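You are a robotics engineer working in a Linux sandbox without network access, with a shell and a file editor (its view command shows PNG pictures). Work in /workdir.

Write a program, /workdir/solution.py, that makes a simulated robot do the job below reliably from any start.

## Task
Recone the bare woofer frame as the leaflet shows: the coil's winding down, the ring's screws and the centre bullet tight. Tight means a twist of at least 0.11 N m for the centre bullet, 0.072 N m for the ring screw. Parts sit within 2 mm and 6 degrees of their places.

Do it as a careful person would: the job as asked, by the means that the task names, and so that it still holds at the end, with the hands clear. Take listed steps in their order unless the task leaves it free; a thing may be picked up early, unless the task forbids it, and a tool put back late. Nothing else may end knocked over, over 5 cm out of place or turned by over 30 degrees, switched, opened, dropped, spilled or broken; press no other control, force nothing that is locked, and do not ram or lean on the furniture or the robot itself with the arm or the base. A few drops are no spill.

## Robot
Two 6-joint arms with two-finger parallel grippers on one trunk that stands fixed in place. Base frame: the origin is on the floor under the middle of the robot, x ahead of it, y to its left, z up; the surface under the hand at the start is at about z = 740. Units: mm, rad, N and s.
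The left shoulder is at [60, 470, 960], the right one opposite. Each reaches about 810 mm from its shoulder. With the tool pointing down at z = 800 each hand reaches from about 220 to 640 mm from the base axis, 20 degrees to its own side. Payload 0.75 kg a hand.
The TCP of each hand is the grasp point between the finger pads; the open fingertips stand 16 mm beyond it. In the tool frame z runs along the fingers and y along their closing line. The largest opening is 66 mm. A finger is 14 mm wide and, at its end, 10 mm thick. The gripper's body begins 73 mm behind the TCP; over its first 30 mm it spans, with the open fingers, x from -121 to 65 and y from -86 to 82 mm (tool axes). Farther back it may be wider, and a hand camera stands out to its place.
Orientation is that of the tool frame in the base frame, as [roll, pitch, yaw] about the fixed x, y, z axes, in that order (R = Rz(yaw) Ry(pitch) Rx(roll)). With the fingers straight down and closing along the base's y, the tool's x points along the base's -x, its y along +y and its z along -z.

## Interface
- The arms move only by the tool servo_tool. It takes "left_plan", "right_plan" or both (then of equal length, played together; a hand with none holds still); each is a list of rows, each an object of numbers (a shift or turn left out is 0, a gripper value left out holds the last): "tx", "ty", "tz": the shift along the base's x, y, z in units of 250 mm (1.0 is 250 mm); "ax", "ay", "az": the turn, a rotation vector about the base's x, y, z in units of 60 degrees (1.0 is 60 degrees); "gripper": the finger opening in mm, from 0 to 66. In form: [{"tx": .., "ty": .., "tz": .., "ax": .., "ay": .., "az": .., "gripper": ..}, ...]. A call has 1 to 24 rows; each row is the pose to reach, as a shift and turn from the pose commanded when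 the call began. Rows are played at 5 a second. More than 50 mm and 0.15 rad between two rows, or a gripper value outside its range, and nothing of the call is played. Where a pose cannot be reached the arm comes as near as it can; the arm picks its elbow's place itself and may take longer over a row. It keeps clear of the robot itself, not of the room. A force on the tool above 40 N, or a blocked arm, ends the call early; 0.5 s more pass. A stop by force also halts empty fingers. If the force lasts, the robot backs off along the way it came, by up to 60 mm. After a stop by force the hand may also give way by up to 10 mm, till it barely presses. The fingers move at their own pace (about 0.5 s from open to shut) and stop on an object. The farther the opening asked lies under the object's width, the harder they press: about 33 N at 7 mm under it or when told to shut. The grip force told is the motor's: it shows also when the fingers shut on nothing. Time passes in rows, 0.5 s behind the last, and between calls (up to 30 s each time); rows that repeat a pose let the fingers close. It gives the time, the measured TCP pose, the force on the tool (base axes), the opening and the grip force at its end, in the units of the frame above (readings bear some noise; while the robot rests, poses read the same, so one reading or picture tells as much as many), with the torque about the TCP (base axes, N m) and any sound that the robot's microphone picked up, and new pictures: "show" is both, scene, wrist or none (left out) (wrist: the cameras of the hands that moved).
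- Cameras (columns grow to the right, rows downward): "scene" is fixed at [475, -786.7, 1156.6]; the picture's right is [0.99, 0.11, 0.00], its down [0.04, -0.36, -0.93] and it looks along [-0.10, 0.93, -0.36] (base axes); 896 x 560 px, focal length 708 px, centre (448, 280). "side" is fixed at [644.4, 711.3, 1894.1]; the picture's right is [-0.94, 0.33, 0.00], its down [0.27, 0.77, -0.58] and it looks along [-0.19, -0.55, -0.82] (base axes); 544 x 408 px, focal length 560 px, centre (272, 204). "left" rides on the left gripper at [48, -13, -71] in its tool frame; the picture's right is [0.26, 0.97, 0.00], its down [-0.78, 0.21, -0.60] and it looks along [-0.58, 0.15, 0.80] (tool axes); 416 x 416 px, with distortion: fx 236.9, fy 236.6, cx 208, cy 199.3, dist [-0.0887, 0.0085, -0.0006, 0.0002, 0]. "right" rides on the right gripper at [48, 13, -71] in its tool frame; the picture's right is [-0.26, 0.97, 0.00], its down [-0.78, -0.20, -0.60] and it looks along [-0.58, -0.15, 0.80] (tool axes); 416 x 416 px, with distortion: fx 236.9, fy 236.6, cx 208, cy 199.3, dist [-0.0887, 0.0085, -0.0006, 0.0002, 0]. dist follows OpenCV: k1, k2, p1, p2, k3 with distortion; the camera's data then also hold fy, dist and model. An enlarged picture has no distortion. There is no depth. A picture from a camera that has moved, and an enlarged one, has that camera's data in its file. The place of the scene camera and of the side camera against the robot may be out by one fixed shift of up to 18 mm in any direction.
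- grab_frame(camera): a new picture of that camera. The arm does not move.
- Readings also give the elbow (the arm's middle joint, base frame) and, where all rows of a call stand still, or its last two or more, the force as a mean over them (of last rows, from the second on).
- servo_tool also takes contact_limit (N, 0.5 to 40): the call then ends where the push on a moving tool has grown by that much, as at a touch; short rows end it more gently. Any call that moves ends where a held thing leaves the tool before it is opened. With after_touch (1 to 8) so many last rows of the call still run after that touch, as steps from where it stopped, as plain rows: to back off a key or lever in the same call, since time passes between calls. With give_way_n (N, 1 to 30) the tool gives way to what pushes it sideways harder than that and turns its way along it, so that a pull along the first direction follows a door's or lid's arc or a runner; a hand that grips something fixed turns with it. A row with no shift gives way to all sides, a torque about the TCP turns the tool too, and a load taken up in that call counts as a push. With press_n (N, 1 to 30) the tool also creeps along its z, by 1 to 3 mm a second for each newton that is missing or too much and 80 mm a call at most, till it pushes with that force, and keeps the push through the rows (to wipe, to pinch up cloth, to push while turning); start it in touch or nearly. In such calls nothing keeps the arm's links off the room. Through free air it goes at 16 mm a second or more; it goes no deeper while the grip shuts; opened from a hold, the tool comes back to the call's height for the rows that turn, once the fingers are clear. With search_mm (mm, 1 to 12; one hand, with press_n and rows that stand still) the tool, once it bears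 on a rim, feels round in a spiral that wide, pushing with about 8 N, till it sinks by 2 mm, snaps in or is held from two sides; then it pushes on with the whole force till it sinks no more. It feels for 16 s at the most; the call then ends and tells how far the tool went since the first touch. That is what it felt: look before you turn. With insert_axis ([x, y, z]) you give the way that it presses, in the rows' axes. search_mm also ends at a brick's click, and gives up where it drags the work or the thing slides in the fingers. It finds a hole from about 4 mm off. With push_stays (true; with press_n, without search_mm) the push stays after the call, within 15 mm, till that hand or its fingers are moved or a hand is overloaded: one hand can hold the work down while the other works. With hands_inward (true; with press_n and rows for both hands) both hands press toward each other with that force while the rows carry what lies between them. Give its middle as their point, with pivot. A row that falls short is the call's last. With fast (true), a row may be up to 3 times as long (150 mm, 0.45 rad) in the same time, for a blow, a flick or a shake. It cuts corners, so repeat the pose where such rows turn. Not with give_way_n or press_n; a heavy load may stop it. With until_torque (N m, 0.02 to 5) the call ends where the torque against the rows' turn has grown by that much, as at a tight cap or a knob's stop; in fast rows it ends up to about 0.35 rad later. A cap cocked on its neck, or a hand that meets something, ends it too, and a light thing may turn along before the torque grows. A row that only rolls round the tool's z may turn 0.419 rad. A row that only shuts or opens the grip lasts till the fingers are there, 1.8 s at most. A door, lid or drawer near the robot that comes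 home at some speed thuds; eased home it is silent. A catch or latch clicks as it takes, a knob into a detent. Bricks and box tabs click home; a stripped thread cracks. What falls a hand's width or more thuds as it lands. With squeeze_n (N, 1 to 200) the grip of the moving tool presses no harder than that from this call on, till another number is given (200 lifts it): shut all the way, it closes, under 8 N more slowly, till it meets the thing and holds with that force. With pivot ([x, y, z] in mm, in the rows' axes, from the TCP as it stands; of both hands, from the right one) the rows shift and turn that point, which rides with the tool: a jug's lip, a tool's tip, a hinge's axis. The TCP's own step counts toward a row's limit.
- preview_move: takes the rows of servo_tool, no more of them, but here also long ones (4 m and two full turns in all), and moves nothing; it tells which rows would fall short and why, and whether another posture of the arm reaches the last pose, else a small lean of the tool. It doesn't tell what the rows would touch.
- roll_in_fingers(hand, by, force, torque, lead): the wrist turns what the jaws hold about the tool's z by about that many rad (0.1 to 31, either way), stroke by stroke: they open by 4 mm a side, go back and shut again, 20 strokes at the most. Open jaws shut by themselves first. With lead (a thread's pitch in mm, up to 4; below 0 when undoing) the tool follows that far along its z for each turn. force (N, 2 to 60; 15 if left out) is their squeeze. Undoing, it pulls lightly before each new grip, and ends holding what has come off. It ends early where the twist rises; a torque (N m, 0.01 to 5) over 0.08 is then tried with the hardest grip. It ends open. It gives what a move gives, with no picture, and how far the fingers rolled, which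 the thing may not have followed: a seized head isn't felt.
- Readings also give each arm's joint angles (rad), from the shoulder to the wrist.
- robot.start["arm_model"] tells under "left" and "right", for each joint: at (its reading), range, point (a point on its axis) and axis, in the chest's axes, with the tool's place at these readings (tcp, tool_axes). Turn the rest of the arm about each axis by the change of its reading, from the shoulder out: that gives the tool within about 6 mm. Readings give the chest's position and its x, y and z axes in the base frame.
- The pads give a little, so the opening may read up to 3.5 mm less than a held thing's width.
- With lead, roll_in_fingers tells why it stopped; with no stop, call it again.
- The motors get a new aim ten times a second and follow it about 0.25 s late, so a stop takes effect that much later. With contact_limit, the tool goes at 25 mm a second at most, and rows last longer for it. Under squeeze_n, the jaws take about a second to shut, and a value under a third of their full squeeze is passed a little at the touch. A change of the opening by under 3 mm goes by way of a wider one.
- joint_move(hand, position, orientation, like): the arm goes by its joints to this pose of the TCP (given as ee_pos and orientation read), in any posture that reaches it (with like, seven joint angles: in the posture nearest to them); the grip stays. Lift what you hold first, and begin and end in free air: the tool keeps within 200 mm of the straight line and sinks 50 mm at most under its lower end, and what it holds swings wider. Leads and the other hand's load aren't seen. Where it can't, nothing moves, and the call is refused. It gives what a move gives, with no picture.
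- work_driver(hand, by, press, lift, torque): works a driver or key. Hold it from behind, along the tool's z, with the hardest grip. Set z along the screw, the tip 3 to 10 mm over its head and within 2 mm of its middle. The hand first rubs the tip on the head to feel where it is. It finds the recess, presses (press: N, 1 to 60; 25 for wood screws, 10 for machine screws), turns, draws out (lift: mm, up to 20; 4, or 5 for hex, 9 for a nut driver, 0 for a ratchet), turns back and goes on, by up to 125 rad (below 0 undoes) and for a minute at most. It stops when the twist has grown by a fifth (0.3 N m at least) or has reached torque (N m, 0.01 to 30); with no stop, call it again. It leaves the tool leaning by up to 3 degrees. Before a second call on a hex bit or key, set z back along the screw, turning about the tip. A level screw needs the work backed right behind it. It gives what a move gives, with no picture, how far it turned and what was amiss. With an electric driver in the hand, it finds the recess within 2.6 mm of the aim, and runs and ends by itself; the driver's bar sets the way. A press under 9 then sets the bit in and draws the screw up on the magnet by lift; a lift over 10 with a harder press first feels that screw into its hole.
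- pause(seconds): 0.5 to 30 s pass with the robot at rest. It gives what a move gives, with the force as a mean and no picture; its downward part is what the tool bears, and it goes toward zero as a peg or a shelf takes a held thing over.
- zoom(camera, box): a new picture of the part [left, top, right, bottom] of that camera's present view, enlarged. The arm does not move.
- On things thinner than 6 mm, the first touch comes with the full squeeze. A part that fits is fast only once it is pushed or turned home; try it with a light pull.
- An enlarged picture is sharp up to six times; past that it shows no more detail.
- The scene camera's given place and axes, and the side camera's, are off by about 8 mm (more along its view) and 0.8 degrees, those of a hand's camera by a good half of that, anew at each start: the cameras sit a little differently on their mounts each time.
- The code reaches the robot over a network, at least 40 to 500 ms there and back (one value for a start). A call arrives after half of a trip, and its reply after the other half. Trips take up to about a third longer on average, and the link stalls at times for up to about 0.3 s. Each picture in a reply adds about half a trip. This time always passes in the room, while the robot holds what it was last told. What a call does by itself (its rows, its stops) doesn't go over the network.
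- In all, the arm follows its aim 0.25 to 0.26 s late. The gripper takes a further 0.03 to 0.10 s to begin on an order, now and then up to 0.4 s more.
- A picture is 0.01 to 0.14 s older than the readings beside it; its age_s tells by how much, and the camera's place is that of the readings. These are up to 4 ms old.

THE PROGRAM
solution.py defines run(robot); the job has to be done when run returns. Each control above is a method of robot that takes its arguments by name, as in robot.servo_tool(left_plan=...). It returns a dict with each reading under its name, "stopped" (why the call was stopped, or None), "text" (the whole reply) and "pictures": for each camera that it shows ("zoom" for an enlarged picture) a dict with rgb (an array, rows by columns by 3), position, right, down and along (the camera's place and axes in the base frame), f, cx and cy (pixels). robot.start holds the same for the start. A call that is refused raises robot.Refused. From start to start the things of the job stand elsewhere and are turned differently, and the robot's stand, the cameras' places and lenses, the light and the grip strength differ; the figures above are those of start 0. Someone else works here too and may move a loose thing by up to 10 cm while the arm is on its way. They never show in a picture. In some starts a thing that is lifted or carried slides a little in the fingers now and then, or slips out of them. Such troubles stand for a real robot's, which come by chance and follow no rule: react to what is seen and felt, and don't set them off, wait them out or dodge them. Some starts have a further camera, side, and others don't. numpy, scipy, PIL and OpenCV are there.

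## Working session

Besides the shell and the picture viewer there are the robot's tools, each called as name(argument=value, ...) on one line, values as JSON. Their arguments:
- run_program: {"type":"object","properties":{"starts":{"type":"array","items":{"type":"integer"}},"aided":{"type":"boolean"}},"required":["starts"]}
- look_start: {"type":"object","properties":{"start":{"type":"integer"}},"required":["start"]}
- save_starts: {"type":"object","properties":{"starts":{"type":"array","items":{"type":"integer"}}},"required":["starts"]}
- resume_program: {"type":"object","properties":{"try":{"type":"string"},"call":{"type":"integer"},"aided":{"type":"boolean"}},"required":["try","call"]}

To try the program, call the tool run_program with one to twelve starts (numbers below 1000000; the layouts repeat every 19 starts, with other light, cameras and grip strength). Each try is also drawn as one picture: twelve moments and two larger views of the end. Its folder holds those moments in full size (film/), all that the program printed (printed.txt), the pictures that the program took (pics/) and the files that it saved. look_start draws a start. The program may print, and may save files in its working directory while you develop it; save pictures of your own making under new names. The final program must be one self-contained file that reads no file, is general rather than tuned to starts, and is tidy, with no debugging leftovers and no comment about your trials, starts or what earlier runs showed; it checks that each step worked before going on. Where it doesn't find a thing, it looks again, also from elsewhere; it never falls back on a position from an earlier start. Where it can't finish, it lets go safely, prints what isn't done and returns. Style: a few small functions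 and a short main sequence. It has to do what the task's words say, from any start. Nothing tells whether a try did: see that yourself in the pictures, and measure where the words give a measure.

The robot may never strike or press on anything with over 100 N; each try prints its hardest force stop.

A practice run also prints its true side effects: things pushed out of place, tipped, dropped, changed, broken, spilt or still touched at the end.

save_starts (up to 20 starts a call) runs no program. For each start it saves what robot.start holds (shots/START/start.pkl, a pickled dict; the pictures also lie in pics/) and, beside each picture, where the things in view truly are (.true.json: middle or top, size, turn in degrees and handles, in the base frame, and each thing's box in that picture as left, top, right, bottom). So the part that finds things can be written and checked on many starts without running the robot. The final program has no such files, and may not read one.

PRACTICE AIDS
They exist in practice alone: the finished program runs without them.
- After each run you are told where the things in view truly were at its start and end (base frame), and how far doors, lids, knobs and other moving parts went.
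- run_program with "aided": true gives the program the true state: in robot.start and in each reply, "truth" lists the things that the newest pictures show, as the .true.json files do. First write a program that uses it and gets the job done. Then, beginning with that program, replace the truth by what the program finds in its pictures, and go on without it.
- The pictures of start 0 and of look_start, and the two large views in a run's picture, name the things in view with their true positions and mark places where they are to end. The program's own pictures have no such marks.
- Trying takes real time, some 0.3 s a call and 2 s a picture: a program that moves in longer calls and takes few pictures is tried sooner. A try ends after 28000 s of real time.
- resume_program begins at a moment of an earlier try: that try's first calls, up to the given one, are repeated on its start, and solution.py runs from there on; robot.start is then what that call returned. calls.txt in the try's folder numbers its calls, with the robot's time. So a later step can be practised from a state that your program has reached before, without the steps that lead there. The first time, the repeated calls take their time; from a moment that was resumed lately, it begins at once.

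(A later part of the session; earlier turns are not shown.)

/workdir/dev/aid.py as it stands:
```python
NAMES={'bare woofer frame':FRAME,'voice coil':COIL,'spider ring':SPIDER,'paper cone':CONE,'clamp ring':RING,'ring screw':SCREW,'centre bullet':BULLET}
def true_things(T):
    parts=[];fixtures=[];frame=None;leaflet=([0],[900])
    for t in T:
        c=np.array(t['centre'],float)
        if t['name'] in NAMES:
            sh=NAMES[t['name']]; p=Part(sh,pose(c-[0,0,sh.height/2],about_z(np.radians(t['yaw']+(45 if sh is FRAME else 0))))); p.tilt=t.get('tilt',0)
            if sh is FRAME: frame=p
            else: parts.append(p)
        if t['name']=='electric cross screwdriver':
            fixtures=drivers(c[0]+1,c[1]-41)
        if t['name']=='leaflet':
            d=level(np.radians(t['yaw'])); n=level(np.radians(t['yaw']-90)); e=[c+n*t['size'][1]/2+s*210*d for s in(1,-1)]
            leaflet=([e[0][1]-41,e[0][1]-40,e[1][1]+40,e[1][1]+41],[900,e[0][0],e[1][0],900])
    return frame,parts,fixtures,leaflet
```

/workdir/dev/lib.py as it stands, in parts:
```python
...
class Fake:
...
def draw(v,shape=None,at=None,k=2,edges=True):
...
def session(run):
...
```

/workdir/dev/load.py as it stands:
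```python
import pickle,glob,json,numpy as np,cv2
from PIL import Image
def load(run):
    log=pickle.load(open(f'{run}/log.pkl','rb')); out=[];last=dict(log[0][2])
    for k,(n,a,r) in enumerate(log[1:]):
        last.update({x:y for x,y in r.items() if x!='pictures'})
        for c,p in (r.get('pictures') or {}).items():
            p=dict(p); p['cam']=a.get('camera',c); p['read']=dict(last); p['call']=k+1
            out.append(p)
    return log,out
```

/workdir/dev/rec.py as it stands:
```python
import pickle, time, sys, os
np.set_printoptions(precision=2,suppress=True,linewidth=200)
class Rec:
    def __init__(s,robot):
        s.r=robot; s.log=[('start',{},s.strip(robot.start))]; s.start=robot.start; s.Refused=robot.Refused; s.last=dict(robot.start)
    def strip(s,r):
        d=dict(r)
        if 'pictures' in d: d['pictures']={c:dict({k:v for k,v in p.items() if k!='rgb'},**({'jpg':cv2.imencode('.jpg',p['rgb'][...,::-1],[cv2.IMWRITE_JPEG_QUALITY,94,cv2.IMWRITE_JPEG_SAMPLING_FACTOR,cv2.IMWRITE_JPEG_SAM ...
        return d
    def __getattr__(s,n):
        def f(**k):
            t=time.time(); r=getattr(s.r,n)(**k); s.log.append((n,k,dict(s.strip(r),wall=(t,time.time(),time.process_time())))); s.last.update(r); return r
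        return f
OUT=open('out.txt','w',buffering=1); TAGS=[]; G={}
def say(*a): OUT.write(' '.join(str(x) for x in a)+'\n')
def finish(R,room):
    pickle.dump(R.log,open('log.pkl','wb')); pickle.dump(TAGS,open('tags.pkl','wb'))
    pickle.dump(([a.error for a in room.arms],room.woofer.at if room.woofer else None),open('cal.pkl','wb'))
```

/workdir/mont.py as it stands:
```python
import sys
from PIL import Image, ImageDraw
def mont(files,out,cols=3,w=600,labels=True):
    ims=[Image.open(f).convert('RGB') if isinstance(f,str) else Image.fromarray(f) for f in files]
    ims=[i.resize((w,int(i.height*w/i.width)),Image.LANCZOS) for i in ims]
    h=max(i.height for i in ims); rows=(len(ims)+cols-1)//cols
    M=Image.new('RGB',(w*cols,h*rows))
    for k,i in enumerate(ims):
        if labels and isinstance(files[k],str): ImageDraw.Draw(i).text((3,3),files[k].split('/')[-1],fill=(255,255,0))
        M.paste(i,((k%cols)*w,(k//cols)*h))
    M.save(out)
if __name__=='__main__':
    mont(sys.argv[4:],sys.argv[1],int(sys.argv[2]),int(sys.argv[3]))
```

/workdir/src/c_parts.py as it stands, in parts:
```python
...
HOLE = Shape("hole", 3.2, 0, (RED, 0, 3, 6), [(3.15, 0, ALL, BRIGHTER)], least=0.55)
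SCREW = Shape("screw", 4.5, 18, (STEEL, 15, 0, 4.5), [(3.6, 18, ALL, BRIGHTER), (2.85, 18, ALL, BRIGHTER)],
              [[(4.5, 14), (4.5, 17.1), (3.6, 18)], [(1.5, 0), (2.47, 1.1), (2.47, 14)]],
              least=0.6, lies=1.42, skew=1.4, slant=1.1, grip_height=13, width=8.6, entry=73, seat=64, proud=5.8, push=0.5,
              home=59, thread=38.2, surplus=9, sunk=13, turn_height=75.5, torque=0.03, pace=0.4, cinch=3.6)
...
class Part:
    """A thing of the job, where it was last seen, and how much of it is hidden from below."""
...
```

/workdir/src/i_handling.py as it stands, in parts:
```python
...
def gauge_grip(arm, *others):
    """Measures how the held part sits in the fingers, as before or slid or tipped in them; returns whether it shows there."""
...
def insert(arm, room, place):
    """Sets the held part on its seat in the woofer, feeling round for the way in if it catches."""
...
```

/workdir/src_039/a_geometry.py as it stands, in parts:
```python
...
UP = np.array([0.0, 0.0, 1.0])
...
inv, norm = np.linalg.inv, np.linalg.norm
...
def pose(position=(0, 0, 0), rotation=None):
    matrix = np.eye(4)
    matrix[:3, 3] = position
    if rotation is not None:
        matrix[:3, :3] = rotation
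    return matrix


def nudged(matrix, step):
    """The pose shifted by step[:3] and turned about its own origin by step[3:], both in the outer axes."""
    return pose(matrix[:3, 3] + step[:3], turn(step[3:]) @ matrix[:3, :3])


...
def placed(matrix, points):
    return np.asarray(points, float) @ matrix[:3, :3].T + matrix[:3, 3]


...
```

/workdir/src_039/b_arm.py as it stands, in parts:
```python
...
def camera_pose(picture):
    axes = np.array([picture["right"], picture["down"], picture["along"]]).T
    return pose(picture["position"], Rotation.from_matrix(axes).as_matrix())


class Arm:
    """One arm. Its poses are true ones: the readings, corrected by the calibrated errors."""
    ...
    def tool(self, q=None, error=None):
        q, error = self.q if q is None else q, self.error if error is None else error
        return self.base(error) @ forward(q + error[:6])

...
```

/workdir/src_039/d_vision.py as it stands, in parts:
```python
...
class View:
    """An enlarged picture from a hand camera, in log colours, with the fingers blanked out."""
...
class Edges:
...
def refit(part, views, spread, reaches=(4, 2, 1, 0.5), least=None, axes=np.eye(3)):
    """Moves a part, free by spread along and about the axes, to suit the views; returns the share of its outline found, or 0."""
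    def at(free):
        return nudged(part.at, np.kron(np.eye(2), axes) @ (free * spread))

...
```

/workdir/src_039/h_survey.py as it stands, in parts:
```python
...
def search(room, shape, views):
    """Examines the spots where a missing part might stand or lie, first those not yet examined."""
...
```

View /tmp/m.png

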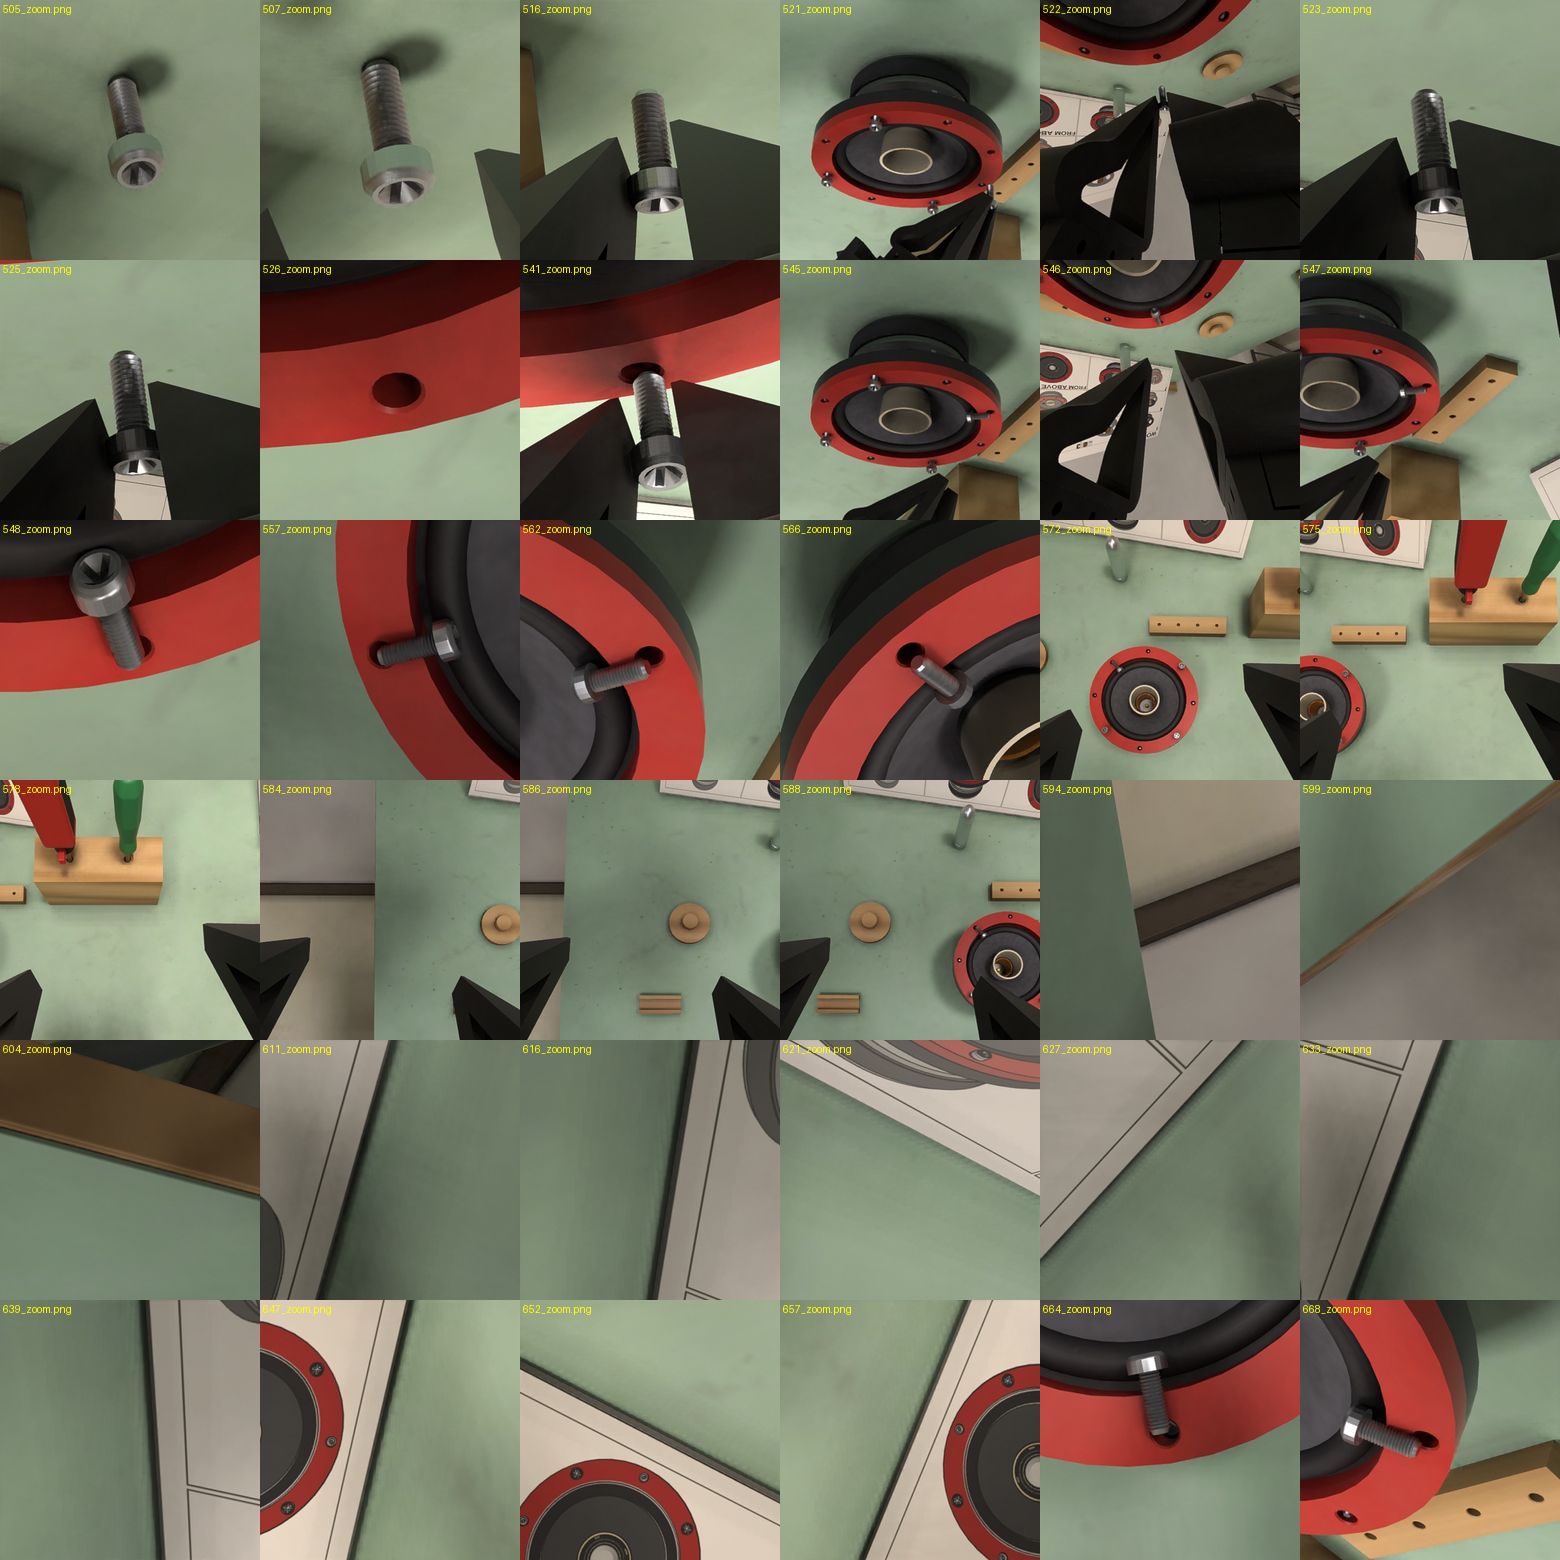

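```bash
cd /workdir; awk '/^> insert/{f=1;n=0} f{print; n++} /^> sighted/{f=0}' runs/038_start212/out.txt | sed -n '/insert/,$p' | tail -62 | head -40 | cut -c1-170; sed -n 1,200p dev/rec.py | grep -n "def \|say(" | cut -c1-220; cat dev/lib.py | head -40 | cut -c1-220
```

```text
  fit gauge_grip screw [568] [0. 0. 0.] [0. 0. 0.] 0.0 at [354.  -91.1 845.4] true [353.0, -88.0, 851.0] y-33 t0
  fit gauge_grip screw [568] [0. 0. 0.] [0. 0. 0.] 0.0 at [354.  -91.1 842.4] true [353.0, -88.0, 851.0] y-33 t0
  fit gauge_grip screw [568] [-0.47 -0.94  0.22] [-0.1  0.3 -0.2] 0.73 at [353.8 -91.9 851.6] true [353.0, -88.0, 851.0] y-33 t0
  fit gauge_grip screw [568] [ 0.12 -0.81  0.11] [ 0.7 -0.6  0.9] 0.79 at [353.9 -92.2 851.5] true [353.0, -88.0, 851.0] y-33 t0
  fit gauge_grip screw [570] [ 0.42  0.29 -0.27] [0.2 0.2 0.1] 0.89 at [353.2 -89.  846.7] true [353.0, -85.0, 846.0] y-33 t0
  fit gauge_grip screw [570] [ 1.06 -0.17  2.54] [0.1 0.1 0. ] 0.93 at [353.8 -89.5 846.5] true [353.0, -85.0, 846.0] y-33 t0
  fit gauge_grip screw [570] [0. 0. 0.] [0. 0. 0.] 0.0 at [352.8 -89.3 840.9] true [353.0, -85.0, 846.0] y-33 t0
  fit gauge_grip screw [570] [0. 0. 0.] [0. 0. 0.] 0.0 at [352.8 -89.3 837.9] true [353.0, -85.0, 846.0] y-33 t0
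  fit gauge_grip screw [570] [-0.13 -0.12 -0.24] [-0.2  1.1 -0.6] 0.78 at [353.  -89.2 846.7] true [353.0, -85.0, 846.0] y-33 t0
  fit gauge_grip screw [570] [ 0.42  0.2  -0.26] [ 0.6 -0.9  0.9] 0.77 at [352.9 -89.3 846.7] true [353.0, -85.0, 846.0] y-33 t0
  fit aim_screw hole [571] [ 0.83  0.51 -1.28] [0. 0. 0.] 1.0 at [354.7 -90.  811.7]
      c 572 4.7 [-0.4  1.3 18.1] 0.7 [0. 3. 5.] 15
      c 573 4.5 [ 0.5  0.8 12.6] 0.3 [0. 3. 4.] 12
      c 574 4.2 [0.5 0.7 8.3] 0.3 [0. 4. 5.] 13
      c 575 4.1 [0.1 0.3 4.2] 0.1 [0. 2. 5.] 15
      c 576 4.2 [-0.5 -0.4  0.8] 0.3 [1. 5. 5.] 15
      c 577 0.8 [-0.7 -0.8 -0.8] 0.4 [-1. -1.  5.] 14
    approach insert -0.79
      c 578 2.4 [-0.2 -0.8  6.1] 0.3 [-2. -1.  4.] 14
      c 579 2.3 [-0.6 -1.5  4.2] 0.2 [-1. -5.  5.] 15
      c 580 2.4 [-0.3 -0.8  1.6] 0.3 [-3. -7.  6.] 18
      c 581 2.3 [-0.3 -1.3 -0.4] 0.2 [ -4. -11.   7.] 26
      c 582 2.6 [-0.2 -1.2 -0.5] 0.3 [ -7. -17.  10.] 37
      c 583 2.5 [ 0.1 -1.1 -1. ] 0.5 [-10. -20.  14.] 49
    approach insert -1.06
  fit gauge_grip screw [584] [-0.18 -0.34  0.48] [0.3 0.2 0.2] 0.92 at [353.8 -91.4 812.5] true [352.0, -87.0, 813.0] y-34 t0
  fit gauge_grip screw [584] [ 1.3  -1.38  3.11] [-0.1 -0.3 -0. ] 0.92 at [355.2 -92.4 812.1] true [352.0, -87.0, 813.0] y-34 t0
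  fit gauge_grip screw [584] [0. 0. 0.] [0. 0. 0.] 0.0 at [353.9 -91.  806. ] true [352.0, -87.0, 813.0] y-34 t0
  fit gauge_grip screw [584] [0. 0. 0.] [0. 0. 0.] 0.0 at [353.9 -91.  803. ] true [352.0, -87.0, 813.0] y-34 t0
  fit gauge_grip screw [584] [-0.06 -0.41  0.35] [-0.3  1.5 -0.8] 0.89 at [354.3 -91.2 812.4] true [352.0, -87.0, 813.0] y-34 t0
  fit gauge_grip screw [584] [ 0.18 -0.13  0.48] [ 1.4 -1.1  1.8] 0.92 at [353.7 -91.5 812.5] true [352.0, -87.0, 813.0] y-34 t0
> sighted 588 t 821.6 w 1196 cpu 86 right screw
> insert 1111 t 1589.8 w 3016 cpu 99 left
  fit watch_woofer/s frame [1113] [-0.08 -0.19  0.  ] [0.  0.  0.1] 0.67 at [371.  -12.7 779. ] true [370.0, -8.0, 776.0] y88 t0
  fit watch_woofer frame [1113, 1114] [0.26 0.47 0.  ] [0.  0.  0.3] 0.63 at [371.2 -12.3 779. ] true [370.0, -8.0, 776.0] y88 t0
  fit gauge_grip bullet [1115, 1116] [-0.89  0.55  0.52] [0.6 0.3 0. ] 0.68 at [371.3 -12.3 888.1] true [369.0, -8.0, 888.0] y-131 t1
  fit gauge_grip bullet [1115, 1116] [-0.86  0.6   3.46] [0.8 0.2 0.1] 0.69 at [371.3 -12.3 888. ] true [369.0, -8.0, 888.0] y-131 t1
  fit gauge_grip bullet [1115, 1116] [-1.02  0.71  1.72] [ 0.9  0.5 -0. ] 0.58 at [371.3 -12.3 883.3] true [369.0, -8.0, 888.0] y-131 t1
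  fit gauge_grip bullet [1115, 1116] [-1.01  0.7   4.88] [0.9 0.5 0. ] 0.58 at [371.3 -12.3 883.4] true [369.0, -8.0, 888.0] y-131 t1
  fit gauge_grip bullet [1118] [ 0.7  -0.77 -0.56] [-0.8 -0.8  0.1] 0.89 at [369.2 -11.7 847. ] true [367.0, -7.0, 847.0] y-131 t0
4:    def __init__(s,robot):
6:    def strip(s,r):
10:    def __getattr__(s,n):
11:        def f(**k):
15:def say(*a): OUT.write(' '.join(str(x) for x in a)+'\n')
16:def finish(R,room):
# offline use of the library
import sys,pickle,glob,json; sys.path.insert(0,'/workdir/dev'); sys.path.insert(0,'/workdir')
for f in sorted(glob.glob('/workdir/src/[a-y]_*.py'))+['/workdir/dev/aid.py']: exec(compile(open(f).read(),f,'exec'))
from load import load
from mont import mont
np.set_printoptions(precision=2,suppress=True,linewidth=200)
SH={s.name:s for s in(FRAME,COIL,SPIDER,CONE,RING,SCREW,BULLET,HOLE)}; SH['frame+']=RINGED_FRAME
class Fake:
    def __init__(s,log):
        s.start=dict(log[0][2]); s.start['pictures']={c:dict(p,rgb=np.zeros((416,416,3),np.uint8)) for c,p in s.start['pictures'].items()}
    def zoom(s,**k): return {'pictures':{'zoom':s.next}}
def truth(log,name): return [t for t in log[0][2]['truth'] if name in t['name']]
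def draw(v,shape=None,at=None,k=2,edges=True):
    im=cv2.resize(v.rgb,None,fx=k,fy=k,interpolation=cv2.INTER_CUBIC); m=cv2.resize(np.isnan(v.colours[...,0]).astype(np.uint8),None,fx=k,fy=k)
    cv2.drawContours(im,cv2.findContours(m,0,1)[0],-1,(255,0,255),1)
    if shape is not None:
        P,_,_=shape.outline((inv(at)@v.camera())[:3,3])
        for u in v.pixels(placed(at,P)): cv2.circle(im,tuple(np.round((u+.5)*k-.5).astype(int).tolist()),1,(0,255,255),-1)
        if edges:
            for u in Edges(v,Part(shape,at),at,.5).found: cv2.circle(im,tuple(np.round((u+.5)*k-.5).astype(int).tolist()),1,(255,0,0),-1)
    return im
class Views(dict):
    def __missing__(s,c):
        p=s.P[c]; p['rgb']=cv2.imdecode(np.frombuffer(p['jpg'],np.uint8),1)[...,::-1].copy(); s.R.next=p; a=s.arms[p['cam']]; a.note(p['read']); v=View(a,[0]*4); v.call=c; v.opening=a.opening; v.read=p['read']; s[c]=v; r
from PIL import Image
def session(run):
    run=run if '/' in run else '/workdir/runs/'+run
    log,P=load(run); R=Fake(log); arms={n:Arm(R,n) for n in('left','right')}; err,F=pickle.load(open(run+'/cal.pkl','rb'))
    arms['left'].error,arms['right'].error=err
    V=Views(); V.R=R; V.arms=arms; V.P={p['call']:p for p in P if p['cam'] in arms and 'dist' not in p}
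    try: tags=pickle.load(open(run+'/tags.pkl','rb'))
    except Exception: tags=[]
    return log,arms,F,V,tags
```

```bash
cd /workdir; P=runs/039_start242/pics; python3 - <<'E'
import glob,json,numpy as np,sys
sys.path.insert(0,'.'); from mont import mont
fs=sorted(glob.glob('runs/039_start242/pics/*_zoom.png'),key=lambda f:int(f.split('/')[-1].split('_')[0]))
mont(fs[-10:],'/tmp/m242.png',5,300)
E
ls runs/039_start242/film
```

```text
00_0s.png
01_60s.png
02_104s.png
03_194s.png
04_280s.png
05_432s.png
06_607s.png
07_876s.png
08_1030s.png
09_1267s.png
10_1484s.png
11_1753s.png
```

View /tmp/m242.png

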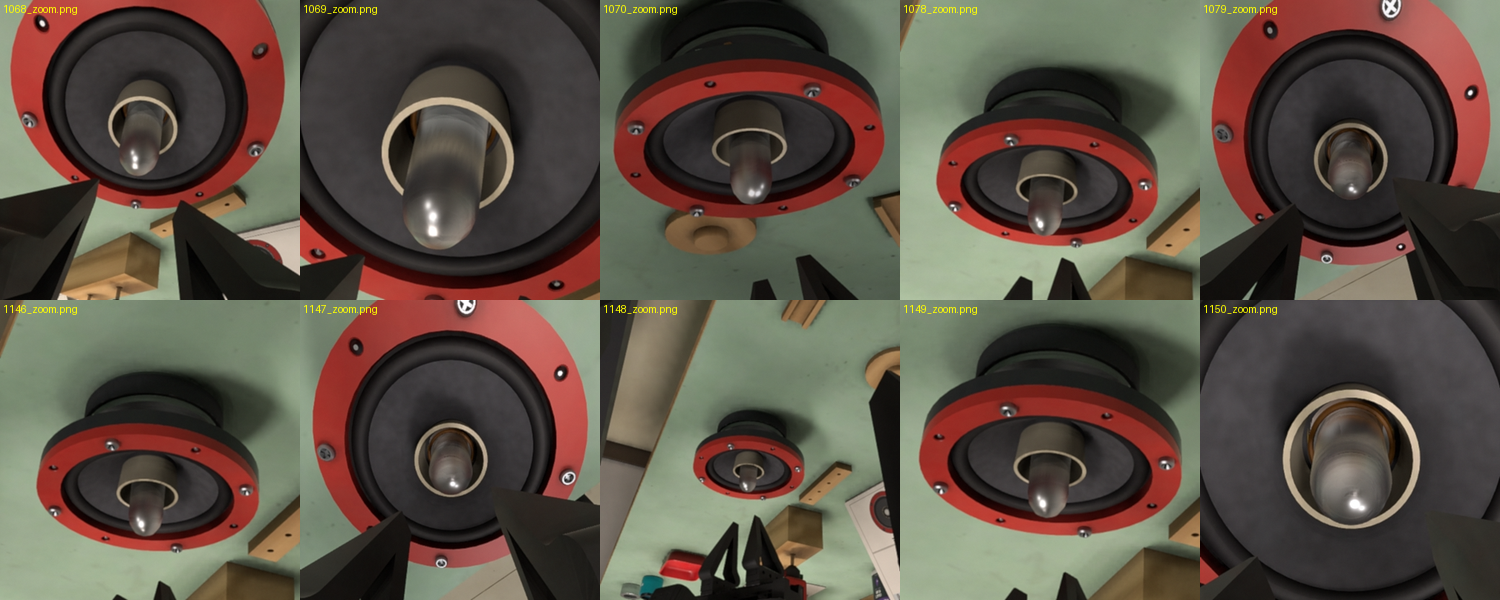

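```bash
cd /workdir; python3 - <<'E'
import re,glob,numpy as np
rows=[]
for f in sorted(glob.glob('runs/03[23578]_start*/out.txt')):
    L=open(f).read().split('\n'); tilt=None
    for i,l in enumerate(L):
        m=re.match(r'< plan \w+ (\w+) .* tilt (-?\d+)',l)
        if m: shape,tilt=m[1],m[2]
        m=re.match(r'\s+approach insert (\S+)',l)
        if m and shape=='screw':
            fits=[]; j=i+1
            while j<len(L) and 'fit gauge_grip' in L[j]:
                g=re.search(r'\] (\S+) at \[([^\]]*)\](.*)',L[j]); fits.append((float(g[1])+.1*(j==i+1 and float(g[1])>0),[float(x) for x in g[2].split()],g[3])); j+=1
            if fits:
                b=max(fits,key=lambda x:x[0]); nxt=L[j][:12] if j<len(L) else ''
                s=next((x for x in L[j:j+30] if x.startswith('< sighted')),'')
                rows.append((round(b[1][2]-813,1),float(m[1]),tilt,round(b[0],2),len(fits),f[5:8]+f[14:-8],b[2][:45],nxt,s[9:45]))
rows.sort(); print(len(rows)); print(np.percentile([r[0] for r in rows],[0,5,25,50,75,90,95]))
for r in rows[-26:]: print(*r)
print('big tilt'); 
for r in rows:
    if abs(int(r[2]))>=50: print(*r)
E
```

```text
194
[-4.3   -1.135 -0.7   -0.5   -0.3    0.     1.4  ]
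-0.1 -0.36 24 1.1 6 035202  > sighted 38  screw [386.6 -78.5 812.7] t0
-0.1 -0.31 0 0.83 6 03380  true [367.0, -22.0, 813.0] y9 t0 > sighted 35  screw [367.4 -26.3 812.3] t1
-0.1 -0.25 40 1.01 6 038222  true [437.0, 25.0, 813.0] y-72 t8 > sighted 61  screw [441.8  19.8 812.9] t0
0.0 -0.32 24 1.01 6 03379  true [354.0, -87.0, 813.0] y148 t0 > sighted 48  screw [356.  -92.  812.9] t1
0.0 -0.25 16 1.09 6 03381  true [417.0, 2.0, 813.0] y162 t0 > sighted 37  screw [421.2   6.3 812.8] t2
0.0 -0.08 0 0.96 6 038222  true [430.0, -74.0, 813.0] y100 t0 > sighted 48  screw [435.9 -76.  812.8] t0
0.0 0.04 8 1.07 4 03267  true [428.0, -26.0, 813.0] y-164 t0 > sighted 73  screw [427.4 -24.2 813. ] t1
0.0 0.18 30 1.09 4 03272  true [415.0, 92.0, 813.0] y-119 t1 > sighted 63  screw [416.5  91.  812.9] t0
0.0 0.29 32 1.04 6 035190  > sighted 48  screw [414.4 -79.  812.9] t1
0.1 -0.04 50 1.01 6 035202  > sighted 47  screw [291.6 -92.6 812.9] t1
0.1 -0.03 0 0.94 4 03273  true [369.0, -39.0, 813.0] y-78 t0 > sighted 44  screw [368.  -38.3 813.1] t0
0.1 0.17 32 0.98 4 03260  true [450.0, -75.0, 813.0] y132 t0 > sighted 47  screw [451.  -79.9 812.6] t0
0.2 -0.03 16 1.02 6 03398  true [437.0, 21.0, 813.0] y5 t0 > sighted 41  screw [440.1  15.2 813. ] t1
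0.6 0.61 16 1.05 6 035208  > sighted 44  screw [413.8  41.8 813.5] t0
0.6 0.66 32 0.82 6 038212  true [448.0, -76.0, 814.0] y-13 t0 > sighted 49  screw [449.  -80.8 812.4] t0
1.4 1.3 30 1.09 4 03257  true [321.0, -91.0, 814.0] y-162 t2 > sighted 60  None
1.4 1.37 35 1.04 4 03260  true [354.0, -88.0, 815.0] y-50 t10 > sighted 58  None
1.9 1.81 16 1.1 6 03376  true [404.0, 16.0, 815.0] y-64 t0 > sighted 59  screw [402.4  17.2 812.9] t2
2.0 1.88 30 1.09 4 03269  true [288.0, -93.0, 815.0] y90 t1 > sighted 65  screw [289.4 -90.3 812.7] t1
4.0 3.92 60 1.09 6 038223  true [316.0, -55.0, 817.0] y-178 t0 > sighted 52  screw [319.9 -59.2 813.1] t1
4.2 4.28 50 1.04 6 03398  true [448.0, -74.0, 817.0] y23 t0 > sighted 56  screw [451.  -79.7 813.1] t0
4.3 4.22 50 1.09 6 035204  > sighted 61  screw [415.8 -64.2 812.9] t1
4.4 4.03 50 1.04 6 03379  true [451.0, -75.0, 817.0] y-74 t1 > sighted 61  screw [451.3 -79.5 813. ] t0
5.3 5.43 50 0.96 6 035208  > sighted 56  screw [402.4 -53.3 813. ] t1
6.2 5.45 50 0.98 6 038210  true [398.0, 22.0, 819.0] y-98 t0 > sighted 93  screw [392.4  22.7 812.6] t1
6.7 5.78 0 1.01 6 035208  > sighted 35  screw [319.4  55.4 812.9] t1
big tilt
-4.3 -0.61 60 0.87 6 03390  true [412.0, -61.0, 813.0] y-161 t0 > sighted 72  screw [416.8 -64.4 812.5] t1
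-0.7 -0.57 50 0.9 6 03380  true [361.0, 74.0, 813.0] y23 t0 > sighted 57  screw [359.9  69.6 812.7] t0
-0.6 -0.49 50 1.06 6 035193  > sighted 56  screw [455.6 -80.3 812.7] t1
-0.5 -1.06 50 1.02 6 038212  true [352.0, -87.0, 813.0] y-34 t0 > sighted 58  screw [352.7 -90.2 813.4] t1
-0.5 -0.5 50 0.98 6 03389  true [343.0, 32.0, 813.0] y-127 t0 > sighted 61  screw [348.6  29.5 812.6] t0
-0.3 -0.65 50 1.02 6 038213  true [365.0, 75.0, 813.0] y14 t0 > sighted 48  screw [366.3  71.2 813.1] t0
0.1 -0.04 50 1.01 6 035202  > sighted 47  screw [291.6 -92.6 812.9] t1
4.0 3.92 60 1.09 6 038223  true [316.0, -55.0, 817.0] y-178 t0 > sighted 52  screw [319.9 -59.2 813.1] t1
4.2 4.28 50 1.04 6 03398  true [448.0, -74.0, 817.0] y23 t0 > sighted 56  screw [451.  -79.7 813.1] t0
4.3 4.22 50 1.09 6 035204  > sighted 61  screw [415.8 -64.2 812.9] t1
4.4 4.03 50 1.04 6 03379  true [451.0, -75.0, 817.0] y-74 t1 > sighted 61  screw [451.3 -79.5 813. ] t0
5.3 5.43 50 0.96 6 035208  > sighted 56  screw [402.4 -53.3 813. ] t1
6.2 5.45 50 0.98 6 038210  true [398.0, 22.0, 819.0] y-98 t0 > sighted 93  screw [392.4  22.7 812.6] t1
```

```bash
cd /workdir; export OMP_NUM_THREADS=1 OPENBLAS_NUM_THREADS=1; cat > dev/plainlib.py <<'E'
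exec(open('/workdir/dev/lib.py').read())
class PV(View):
    def __init__(s,f):
        p=json.load(open(f+'.json')); s.rgb=np.array(Image.open(f+'.png').convert('RGB')); s.f=p['f']; s.middle=np.array([p['cx'],p['cy']])-.5; s.cam=camera_pose(p)
        s.colours=np.log(cv2.GaussianBlur(s.rgb.astype(np.float32),(0,0),.7)+10)
    def camera(s,error=None): return s.cam
E
cat > /tmp/a.py <<'E'
exec(open('/workdir/dev/plainlib.py').read())
d='/workdir/runs/039_start241/pics/%d_zoom'
V={n:PV(d%n) for n in(516,525,526,541,548,557,562,566,664,668,673)}
for n in (525,526,541): print(n,V[n].cam[:3,3],V[n].cam[:3,2],V[n].f,V[n].middle)
def ray(v,u): r=v.cam[:3,:3]@np.r_[(np.array(u)*1.6-v.middle)/v.f,1]; return r/norm(r)
ims=[]
for n,u in((525,(131,150)),(541,(136,165))):
    v=V[n]; best=[]
    for dist in(85,90,95,100,105):
        p=Part(SCREW,pose(v.cam[:3,3]+dist*ray(v,u)-9*UP)); s=refit(p,[v],[3,3,3,.1,.1,0],(4,2,1,.5),least=.1); best.append((s,p))
    s,p=max(best,key=lambda x:x[0]); print(n,s,'tip',p.at[:3,3],'axis',p.at[:3,2],'in cam',placed(inv(v.cam),p.at[:3,3]),placed(inv(v.cam),placed(p.at,16*UP))); ims.append(draw(v,SCREW,p.at,1))
for n,u in((526,(138,131)),(541,(122,114))):
    v=V[n]; best=[]
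    for dist in(90,100,110,120,130):
        p=Part(HOLE,pose(v.cam[:3,3]+dist*ray(v,u))); s=refit(p,[v],[3,3,3,0,0,0],(2,1,.5),least=.1); best.append((s,p))
    s,p=max(best,key=lambda x:x[0]); print(n,s,'hole',p.at[:3,3]); ims.append(draw(v,HOLE,p.at,1))
mont(ims,'/tmp/m.png',4,416)
E
python3 /tmp/a.py
```

```text
525 [365.1 -37.3 884.5] [ 0.82  0.52 -0.24] 993.5 [267.8 442.4]
526 [365.1 -37.4 884.3] [ 0.82  0.52 -0.24] 1311.8 [344.8 872.7]
541 [365.9 -36.  855.6] [ 0.82  0.52 -0.22] 996.6 [273.2 441.2]
525 0.8516129032258064 tip [439.1    6.16 834.53] axis [0.01 0.01 1.  ] in cam [ -6.55 -27.74  95.13] [ -4.62 -12.25  91.61]
541 0.6064516129032258 tip [444.53   9.34 808.22] axis [-0.05  0.02  1.  ] in cam [ -6.88 -25.38  98.95] [ -4.35 -10.1   94.92]
526 1.0 hole [441.21   6.99 808.07]
541 0.8 hole [433.9    2.27 814.43]
```

View /tmp/m.png

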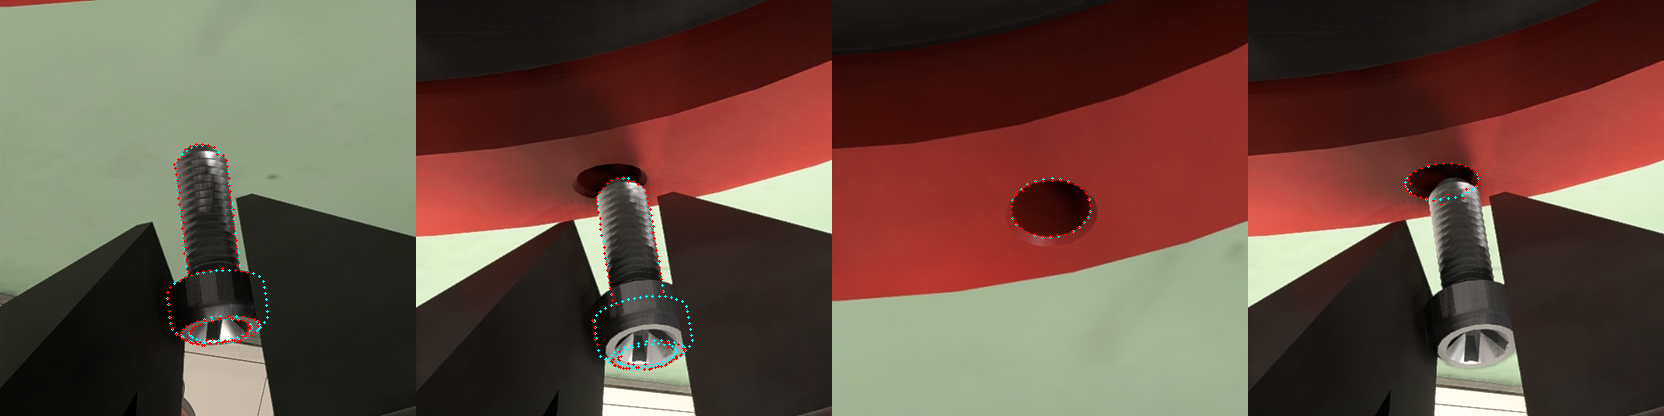

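```bash
cd /workdir; export OMP_NUM_THREADS=1 OPENBLAS_NUM_THREADS=1; cat > dev/q90.py <<'E'
exec(open('/workdir/dev/lib.py').read())
import re
def final(arm,R,pic,q,load_at,sunk):
    R.next=pic; arm.q=q; arm.load=Part(SCREW,load_at.copy(),sunk); ok=gauge_grip(arm); W=arm.tool()@arm.load.at
    return ok,W
if sys.argv[1]=='241':
    st=pickle.load(open('/workdir/shots/13/start.pkl','rb')); R=Fake([(0,0,st)]); d='/workdir/runs/039_start241/pics/%d_zoom'
    def P(n): p=json.load(open(d%n+'.json')); p['rgb']=np.array(Image.open(d%n+'.png').convert('RGB')); return p
    arm=Arm(R,'right'); arm.opening=8.; R.next=P(525); v=View(arm,[0]*4); arm.q=v.q
    ok,W=final(arm,R,P(525),v.q,inv(arm.tool())@pose([439.1,6.16,834.5]),0); at=arm.load.at.copy(); print(ok,W[:3,3],W[:3,2],'pinch in tool',placed(at,13*UP))
    R.next=P(541); v=View(arm,[0]*4); arm.q=v.q; print('carried',(arm.tool()@at)[:3,3]); ims=[]
    for sunk in(13,9,5,0):
        ok,W=final(arm,R,P(541),v.q,at,sunk); print(sunk,ok,W[:3,3],np.degrees(np.arccos(W[2,2])).round(1)); ims.append(draw(v,SCREW,W,1))
    mont(ims,'/tmp/m.png',4,416)
else:
  for f in sorted(glob.glob('/workdir/runs/03[58]_start*/out.txt'))[int(sys.argv[1])::2]:
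    log,arms,F,V,tags=session(f[:-8]); L=open(f).read().split('\n'); prev=None
    def block(j):
        fits=[]; i=j
        while j<len(L) and 'fit gauge_grip screw' in L[j]:
            g=re.search(r'screw \[(\d+)\].*\] (\S+) at \[([^\]]*)\]',L[j]); fits.append((float(g[2])+.1*(j==i and float(g[2])>0),[float(x) for x in g[3].split()],int(g[1]))); j+=1
            if fits[-1][2]!=fits[0][2]: fits.pop(); break
        return max(fits,key=lambda x:x[0]) if fits else None
    for i,l in enumerate(L):
        m=re.match(r'< plan \w+ (\w+) .* tilt (-?\d+)',l)
        if m: tilt=m[2]
        if 'fit gauge_grip screw' in l:
            c=re.search(r'screw \[(\d+)\]',l)[1]
            if f'[{c}]' not in L[i-1]:
                b=block(i)
                if 'approach insert' in L[i-1] and prev:
                    v0,v1=V[prev[2]],V[b[2]]; arm=v1.arm; arm.q=v0.q; arm.opening=v0.opening
                    ok,W0=final(arm,V.R,V.P[prev[2]],v0.q,inv(arm.tool())@pose(np.array(prev[1])-9*UP),0); at=arm.load.at.copy(); out=[]
                    for sunk in(13,9,5):
                        ok,W=final(arm,V.R,V.P[b[2]],v1.q,at,sunk); out+=[int(ok),round(W[2,3]-804,1),round(np.degrees(np.arccos(W[2,2])))]
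                    print(f[14:17]+f[23:26],tilt,L[i-1].split()[-1],*out,flush=True)
                prev=b
E
python3 dev/q90.py 241; (timeout 200 python3 dev/q90.py 0 > /tmp/g0.txt 2>&1 & timeout 200 python3 dev/q90.py 1 > /tmp/g1.txt 2>&1; wait); cat /tmp/g0.txt /tmp/g1.txt | wc -l;  cat /tmp/g0.txt /tmp/g1.txt | awk '$4==0||$7==0||$10==0||$5>2||$6>4||$9>4||$12>4||NF!=12'
```

```text
True [439.04   6.14 834.56] [0.01 0.   1.  ] pinch in tool [ 7.8  -3.32 11.7 ]
carried [440.55   7.57 806.86]
13 True [442.31   6.47 807.58] 3.1
9 True [445.     9.48 809.53] 16.6
5 True [441.39   7.68 807.32] 2.3
0 True [442.66   8.71 809.04] 3.8
96
035204 50 4.22 1 4.4 0 1 4.4 0 1 4.4 0
038223 60 3.92 1 4.1 0 1 4.1 0 1 4.1 0
035208 0 5.78 1 7.1 7 1 7.1 7 1 7.1 7
035208 50 5.43 1 5.0 1 1 5.0 1 1 5.0 1
038210 50 5.45 1 6.3 0 1 6.3 0 1 6.3 0
038222 40 -0.25 1 -0.1 5 1 -0.1 6 1 -0.1 5
```

View /tmp/m.png

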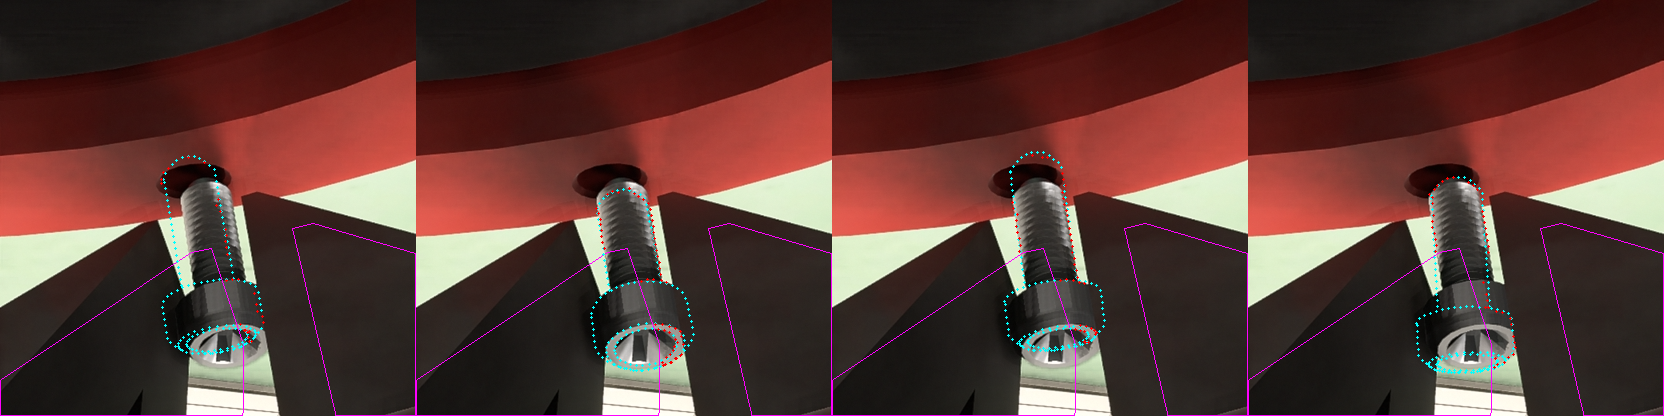

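```bash
cd /workdir; export OMP_NUM_THREADS=1 OPENBLAS_NUM_THREADS=1; python3 - <<'E'
s=open('dev/q90.py').read()
s=s.replace("if sys.argv[1]=='241':","""def swings(arm,R,pic,q,at,sunk):
    R.next=pic; arm.q=q; tool=arm.tool(); before=tool@at; pinch=pose(13*UP); views=[View(arm,[0]*4)]; G=[]
    for a in(0,-.3,-.15,.15,.3):
        g=Part(SCREW,nudged(before@pinch,np.r_[0,0,0,tool[:3,1]*a])@inv(pinch),sunk); G.append((refit(g,views,[1.5,.6,.5,.02,.06,0],axes=tool[:3,:3],least=.05),g))
    return G
if sys.argv[1]=='241':""")
s=s.replace("arm.opening=8.; R.next","arm.opening=8.; arm.error[11:14]=[-4.3,3.3,2.6]; R.next")
s=s.replace("pose([439.1,6.16,834.5])","(v.camera()@inv(camera_pose(P(525)))@pose([439.1,6.16,834.5]))")
s=s.replace("    mont(ims,","""    for sunk in(13,9,5,0):
        G=swings(arm,R,P(541),v.q,at,sunk); print(sunk,[(round(s,2),round(np.degrees(np.arccos(g.at[2,2])))) for s,g in G]); ims.append(draw(v,SCREW,max(G,key=lambda x:x[0])[1].at,1))
    mont(ims,""")
s=s.replace("""                    for sunk in(13,9,5):
                        ok,W=final(arm,V.R,V.P[b[2]],v1.q,at,sunk); out+=[int(ok),round(W[2,3]-804,1),round(np.degrees(np.arccos(W[2,2])))]""","""                    for sunk in(13,9):
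                        G=swings(arm,V.R,V.P[b[2]],v1.q,at,sunk); s,g=max(G,key=lambda x:x[0]); out+=[round(G[0][0],2),round(s-G[0][0],2),round(np.degrees(np.arccos(g.at[2,2])))]""")
open('dev/q91.py','w').write(s)
E
python3 dev/q91.py 241; (timeout 200 python3 dev/q91.py 0 > /tmp/g0.txt 2>&1 & timeout 200 python3 dev/q91.py 1 > /tmp/g1.txt 2>&1; wait); cat /tmp/g0.txt /tmp/g1.txt | wc -l;  cat /tmp/g0.txt /tmp/g1.txt | awk '$3>2||$4<0.78||$7<0.78||$6>6||$9>6||NF!=9'
```

```text
True [440.53  11.97 835.16] [0.01 0.01 1.  ] pinch in tool [ 3.44 -0.   14.38]
carried [442.05  13.39 807.5 ]
13 True [446.19  14.05 809.41] 12.3
9 True [443.45  13.54 808.41] 2.7
5 True [442.97  13.56 808.07] 1.7
0 True [443.73  13.7  808.32] 2.8
13 [(np.float64(0.46), 1), (np.float64(0.82), 17), (np.float64(0.67), 8), (np.float64(0.68), 6), (np.float64(0.8), 17)]
9 [(np.float64(0.57), 1), (np.float64(0.8), 15), (np.float64(0.69), 12), (np.float64(0.64), 6), (np.float64(0.66), 18)]
5 [(np.float64(0.66), 2), (np.float64(0.74), 13), (np.float64(0.72), 9), (np.float64(0.68), 6), (np.float64(0.76), 17)]
0 [(np.float64(0.57), 1), (np.float64(0.5), 16), (np.float64(0.65), 9), (np.float64(0.73), 6), (np.float64(0.67), 18)]
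96
035204 50 4.22 0.91 0.05 1 0.91 0.05 1
038209 0 -1.04 0.72 0.05 8 0.72 0.05 8
038223 60 3.92 0.99 0.0 0 0.99 0.0 0
035205 24 -0.35 0.92 0.0 0 0.85 0.01 7
035208 0 5.78 0.94 0.01 7 0.94 0.01 7
035208 50 5.43 0.87 0.0 1 0.87 0.0 1
038210 50 5.45 0.94 0.0 0 0.94 0.0 0
038212 32 0.66 0.64 0.09 22 0.77 0.0 2
038222 40 -0.25 0.91 0.07 17 0.83 0.0 6
```

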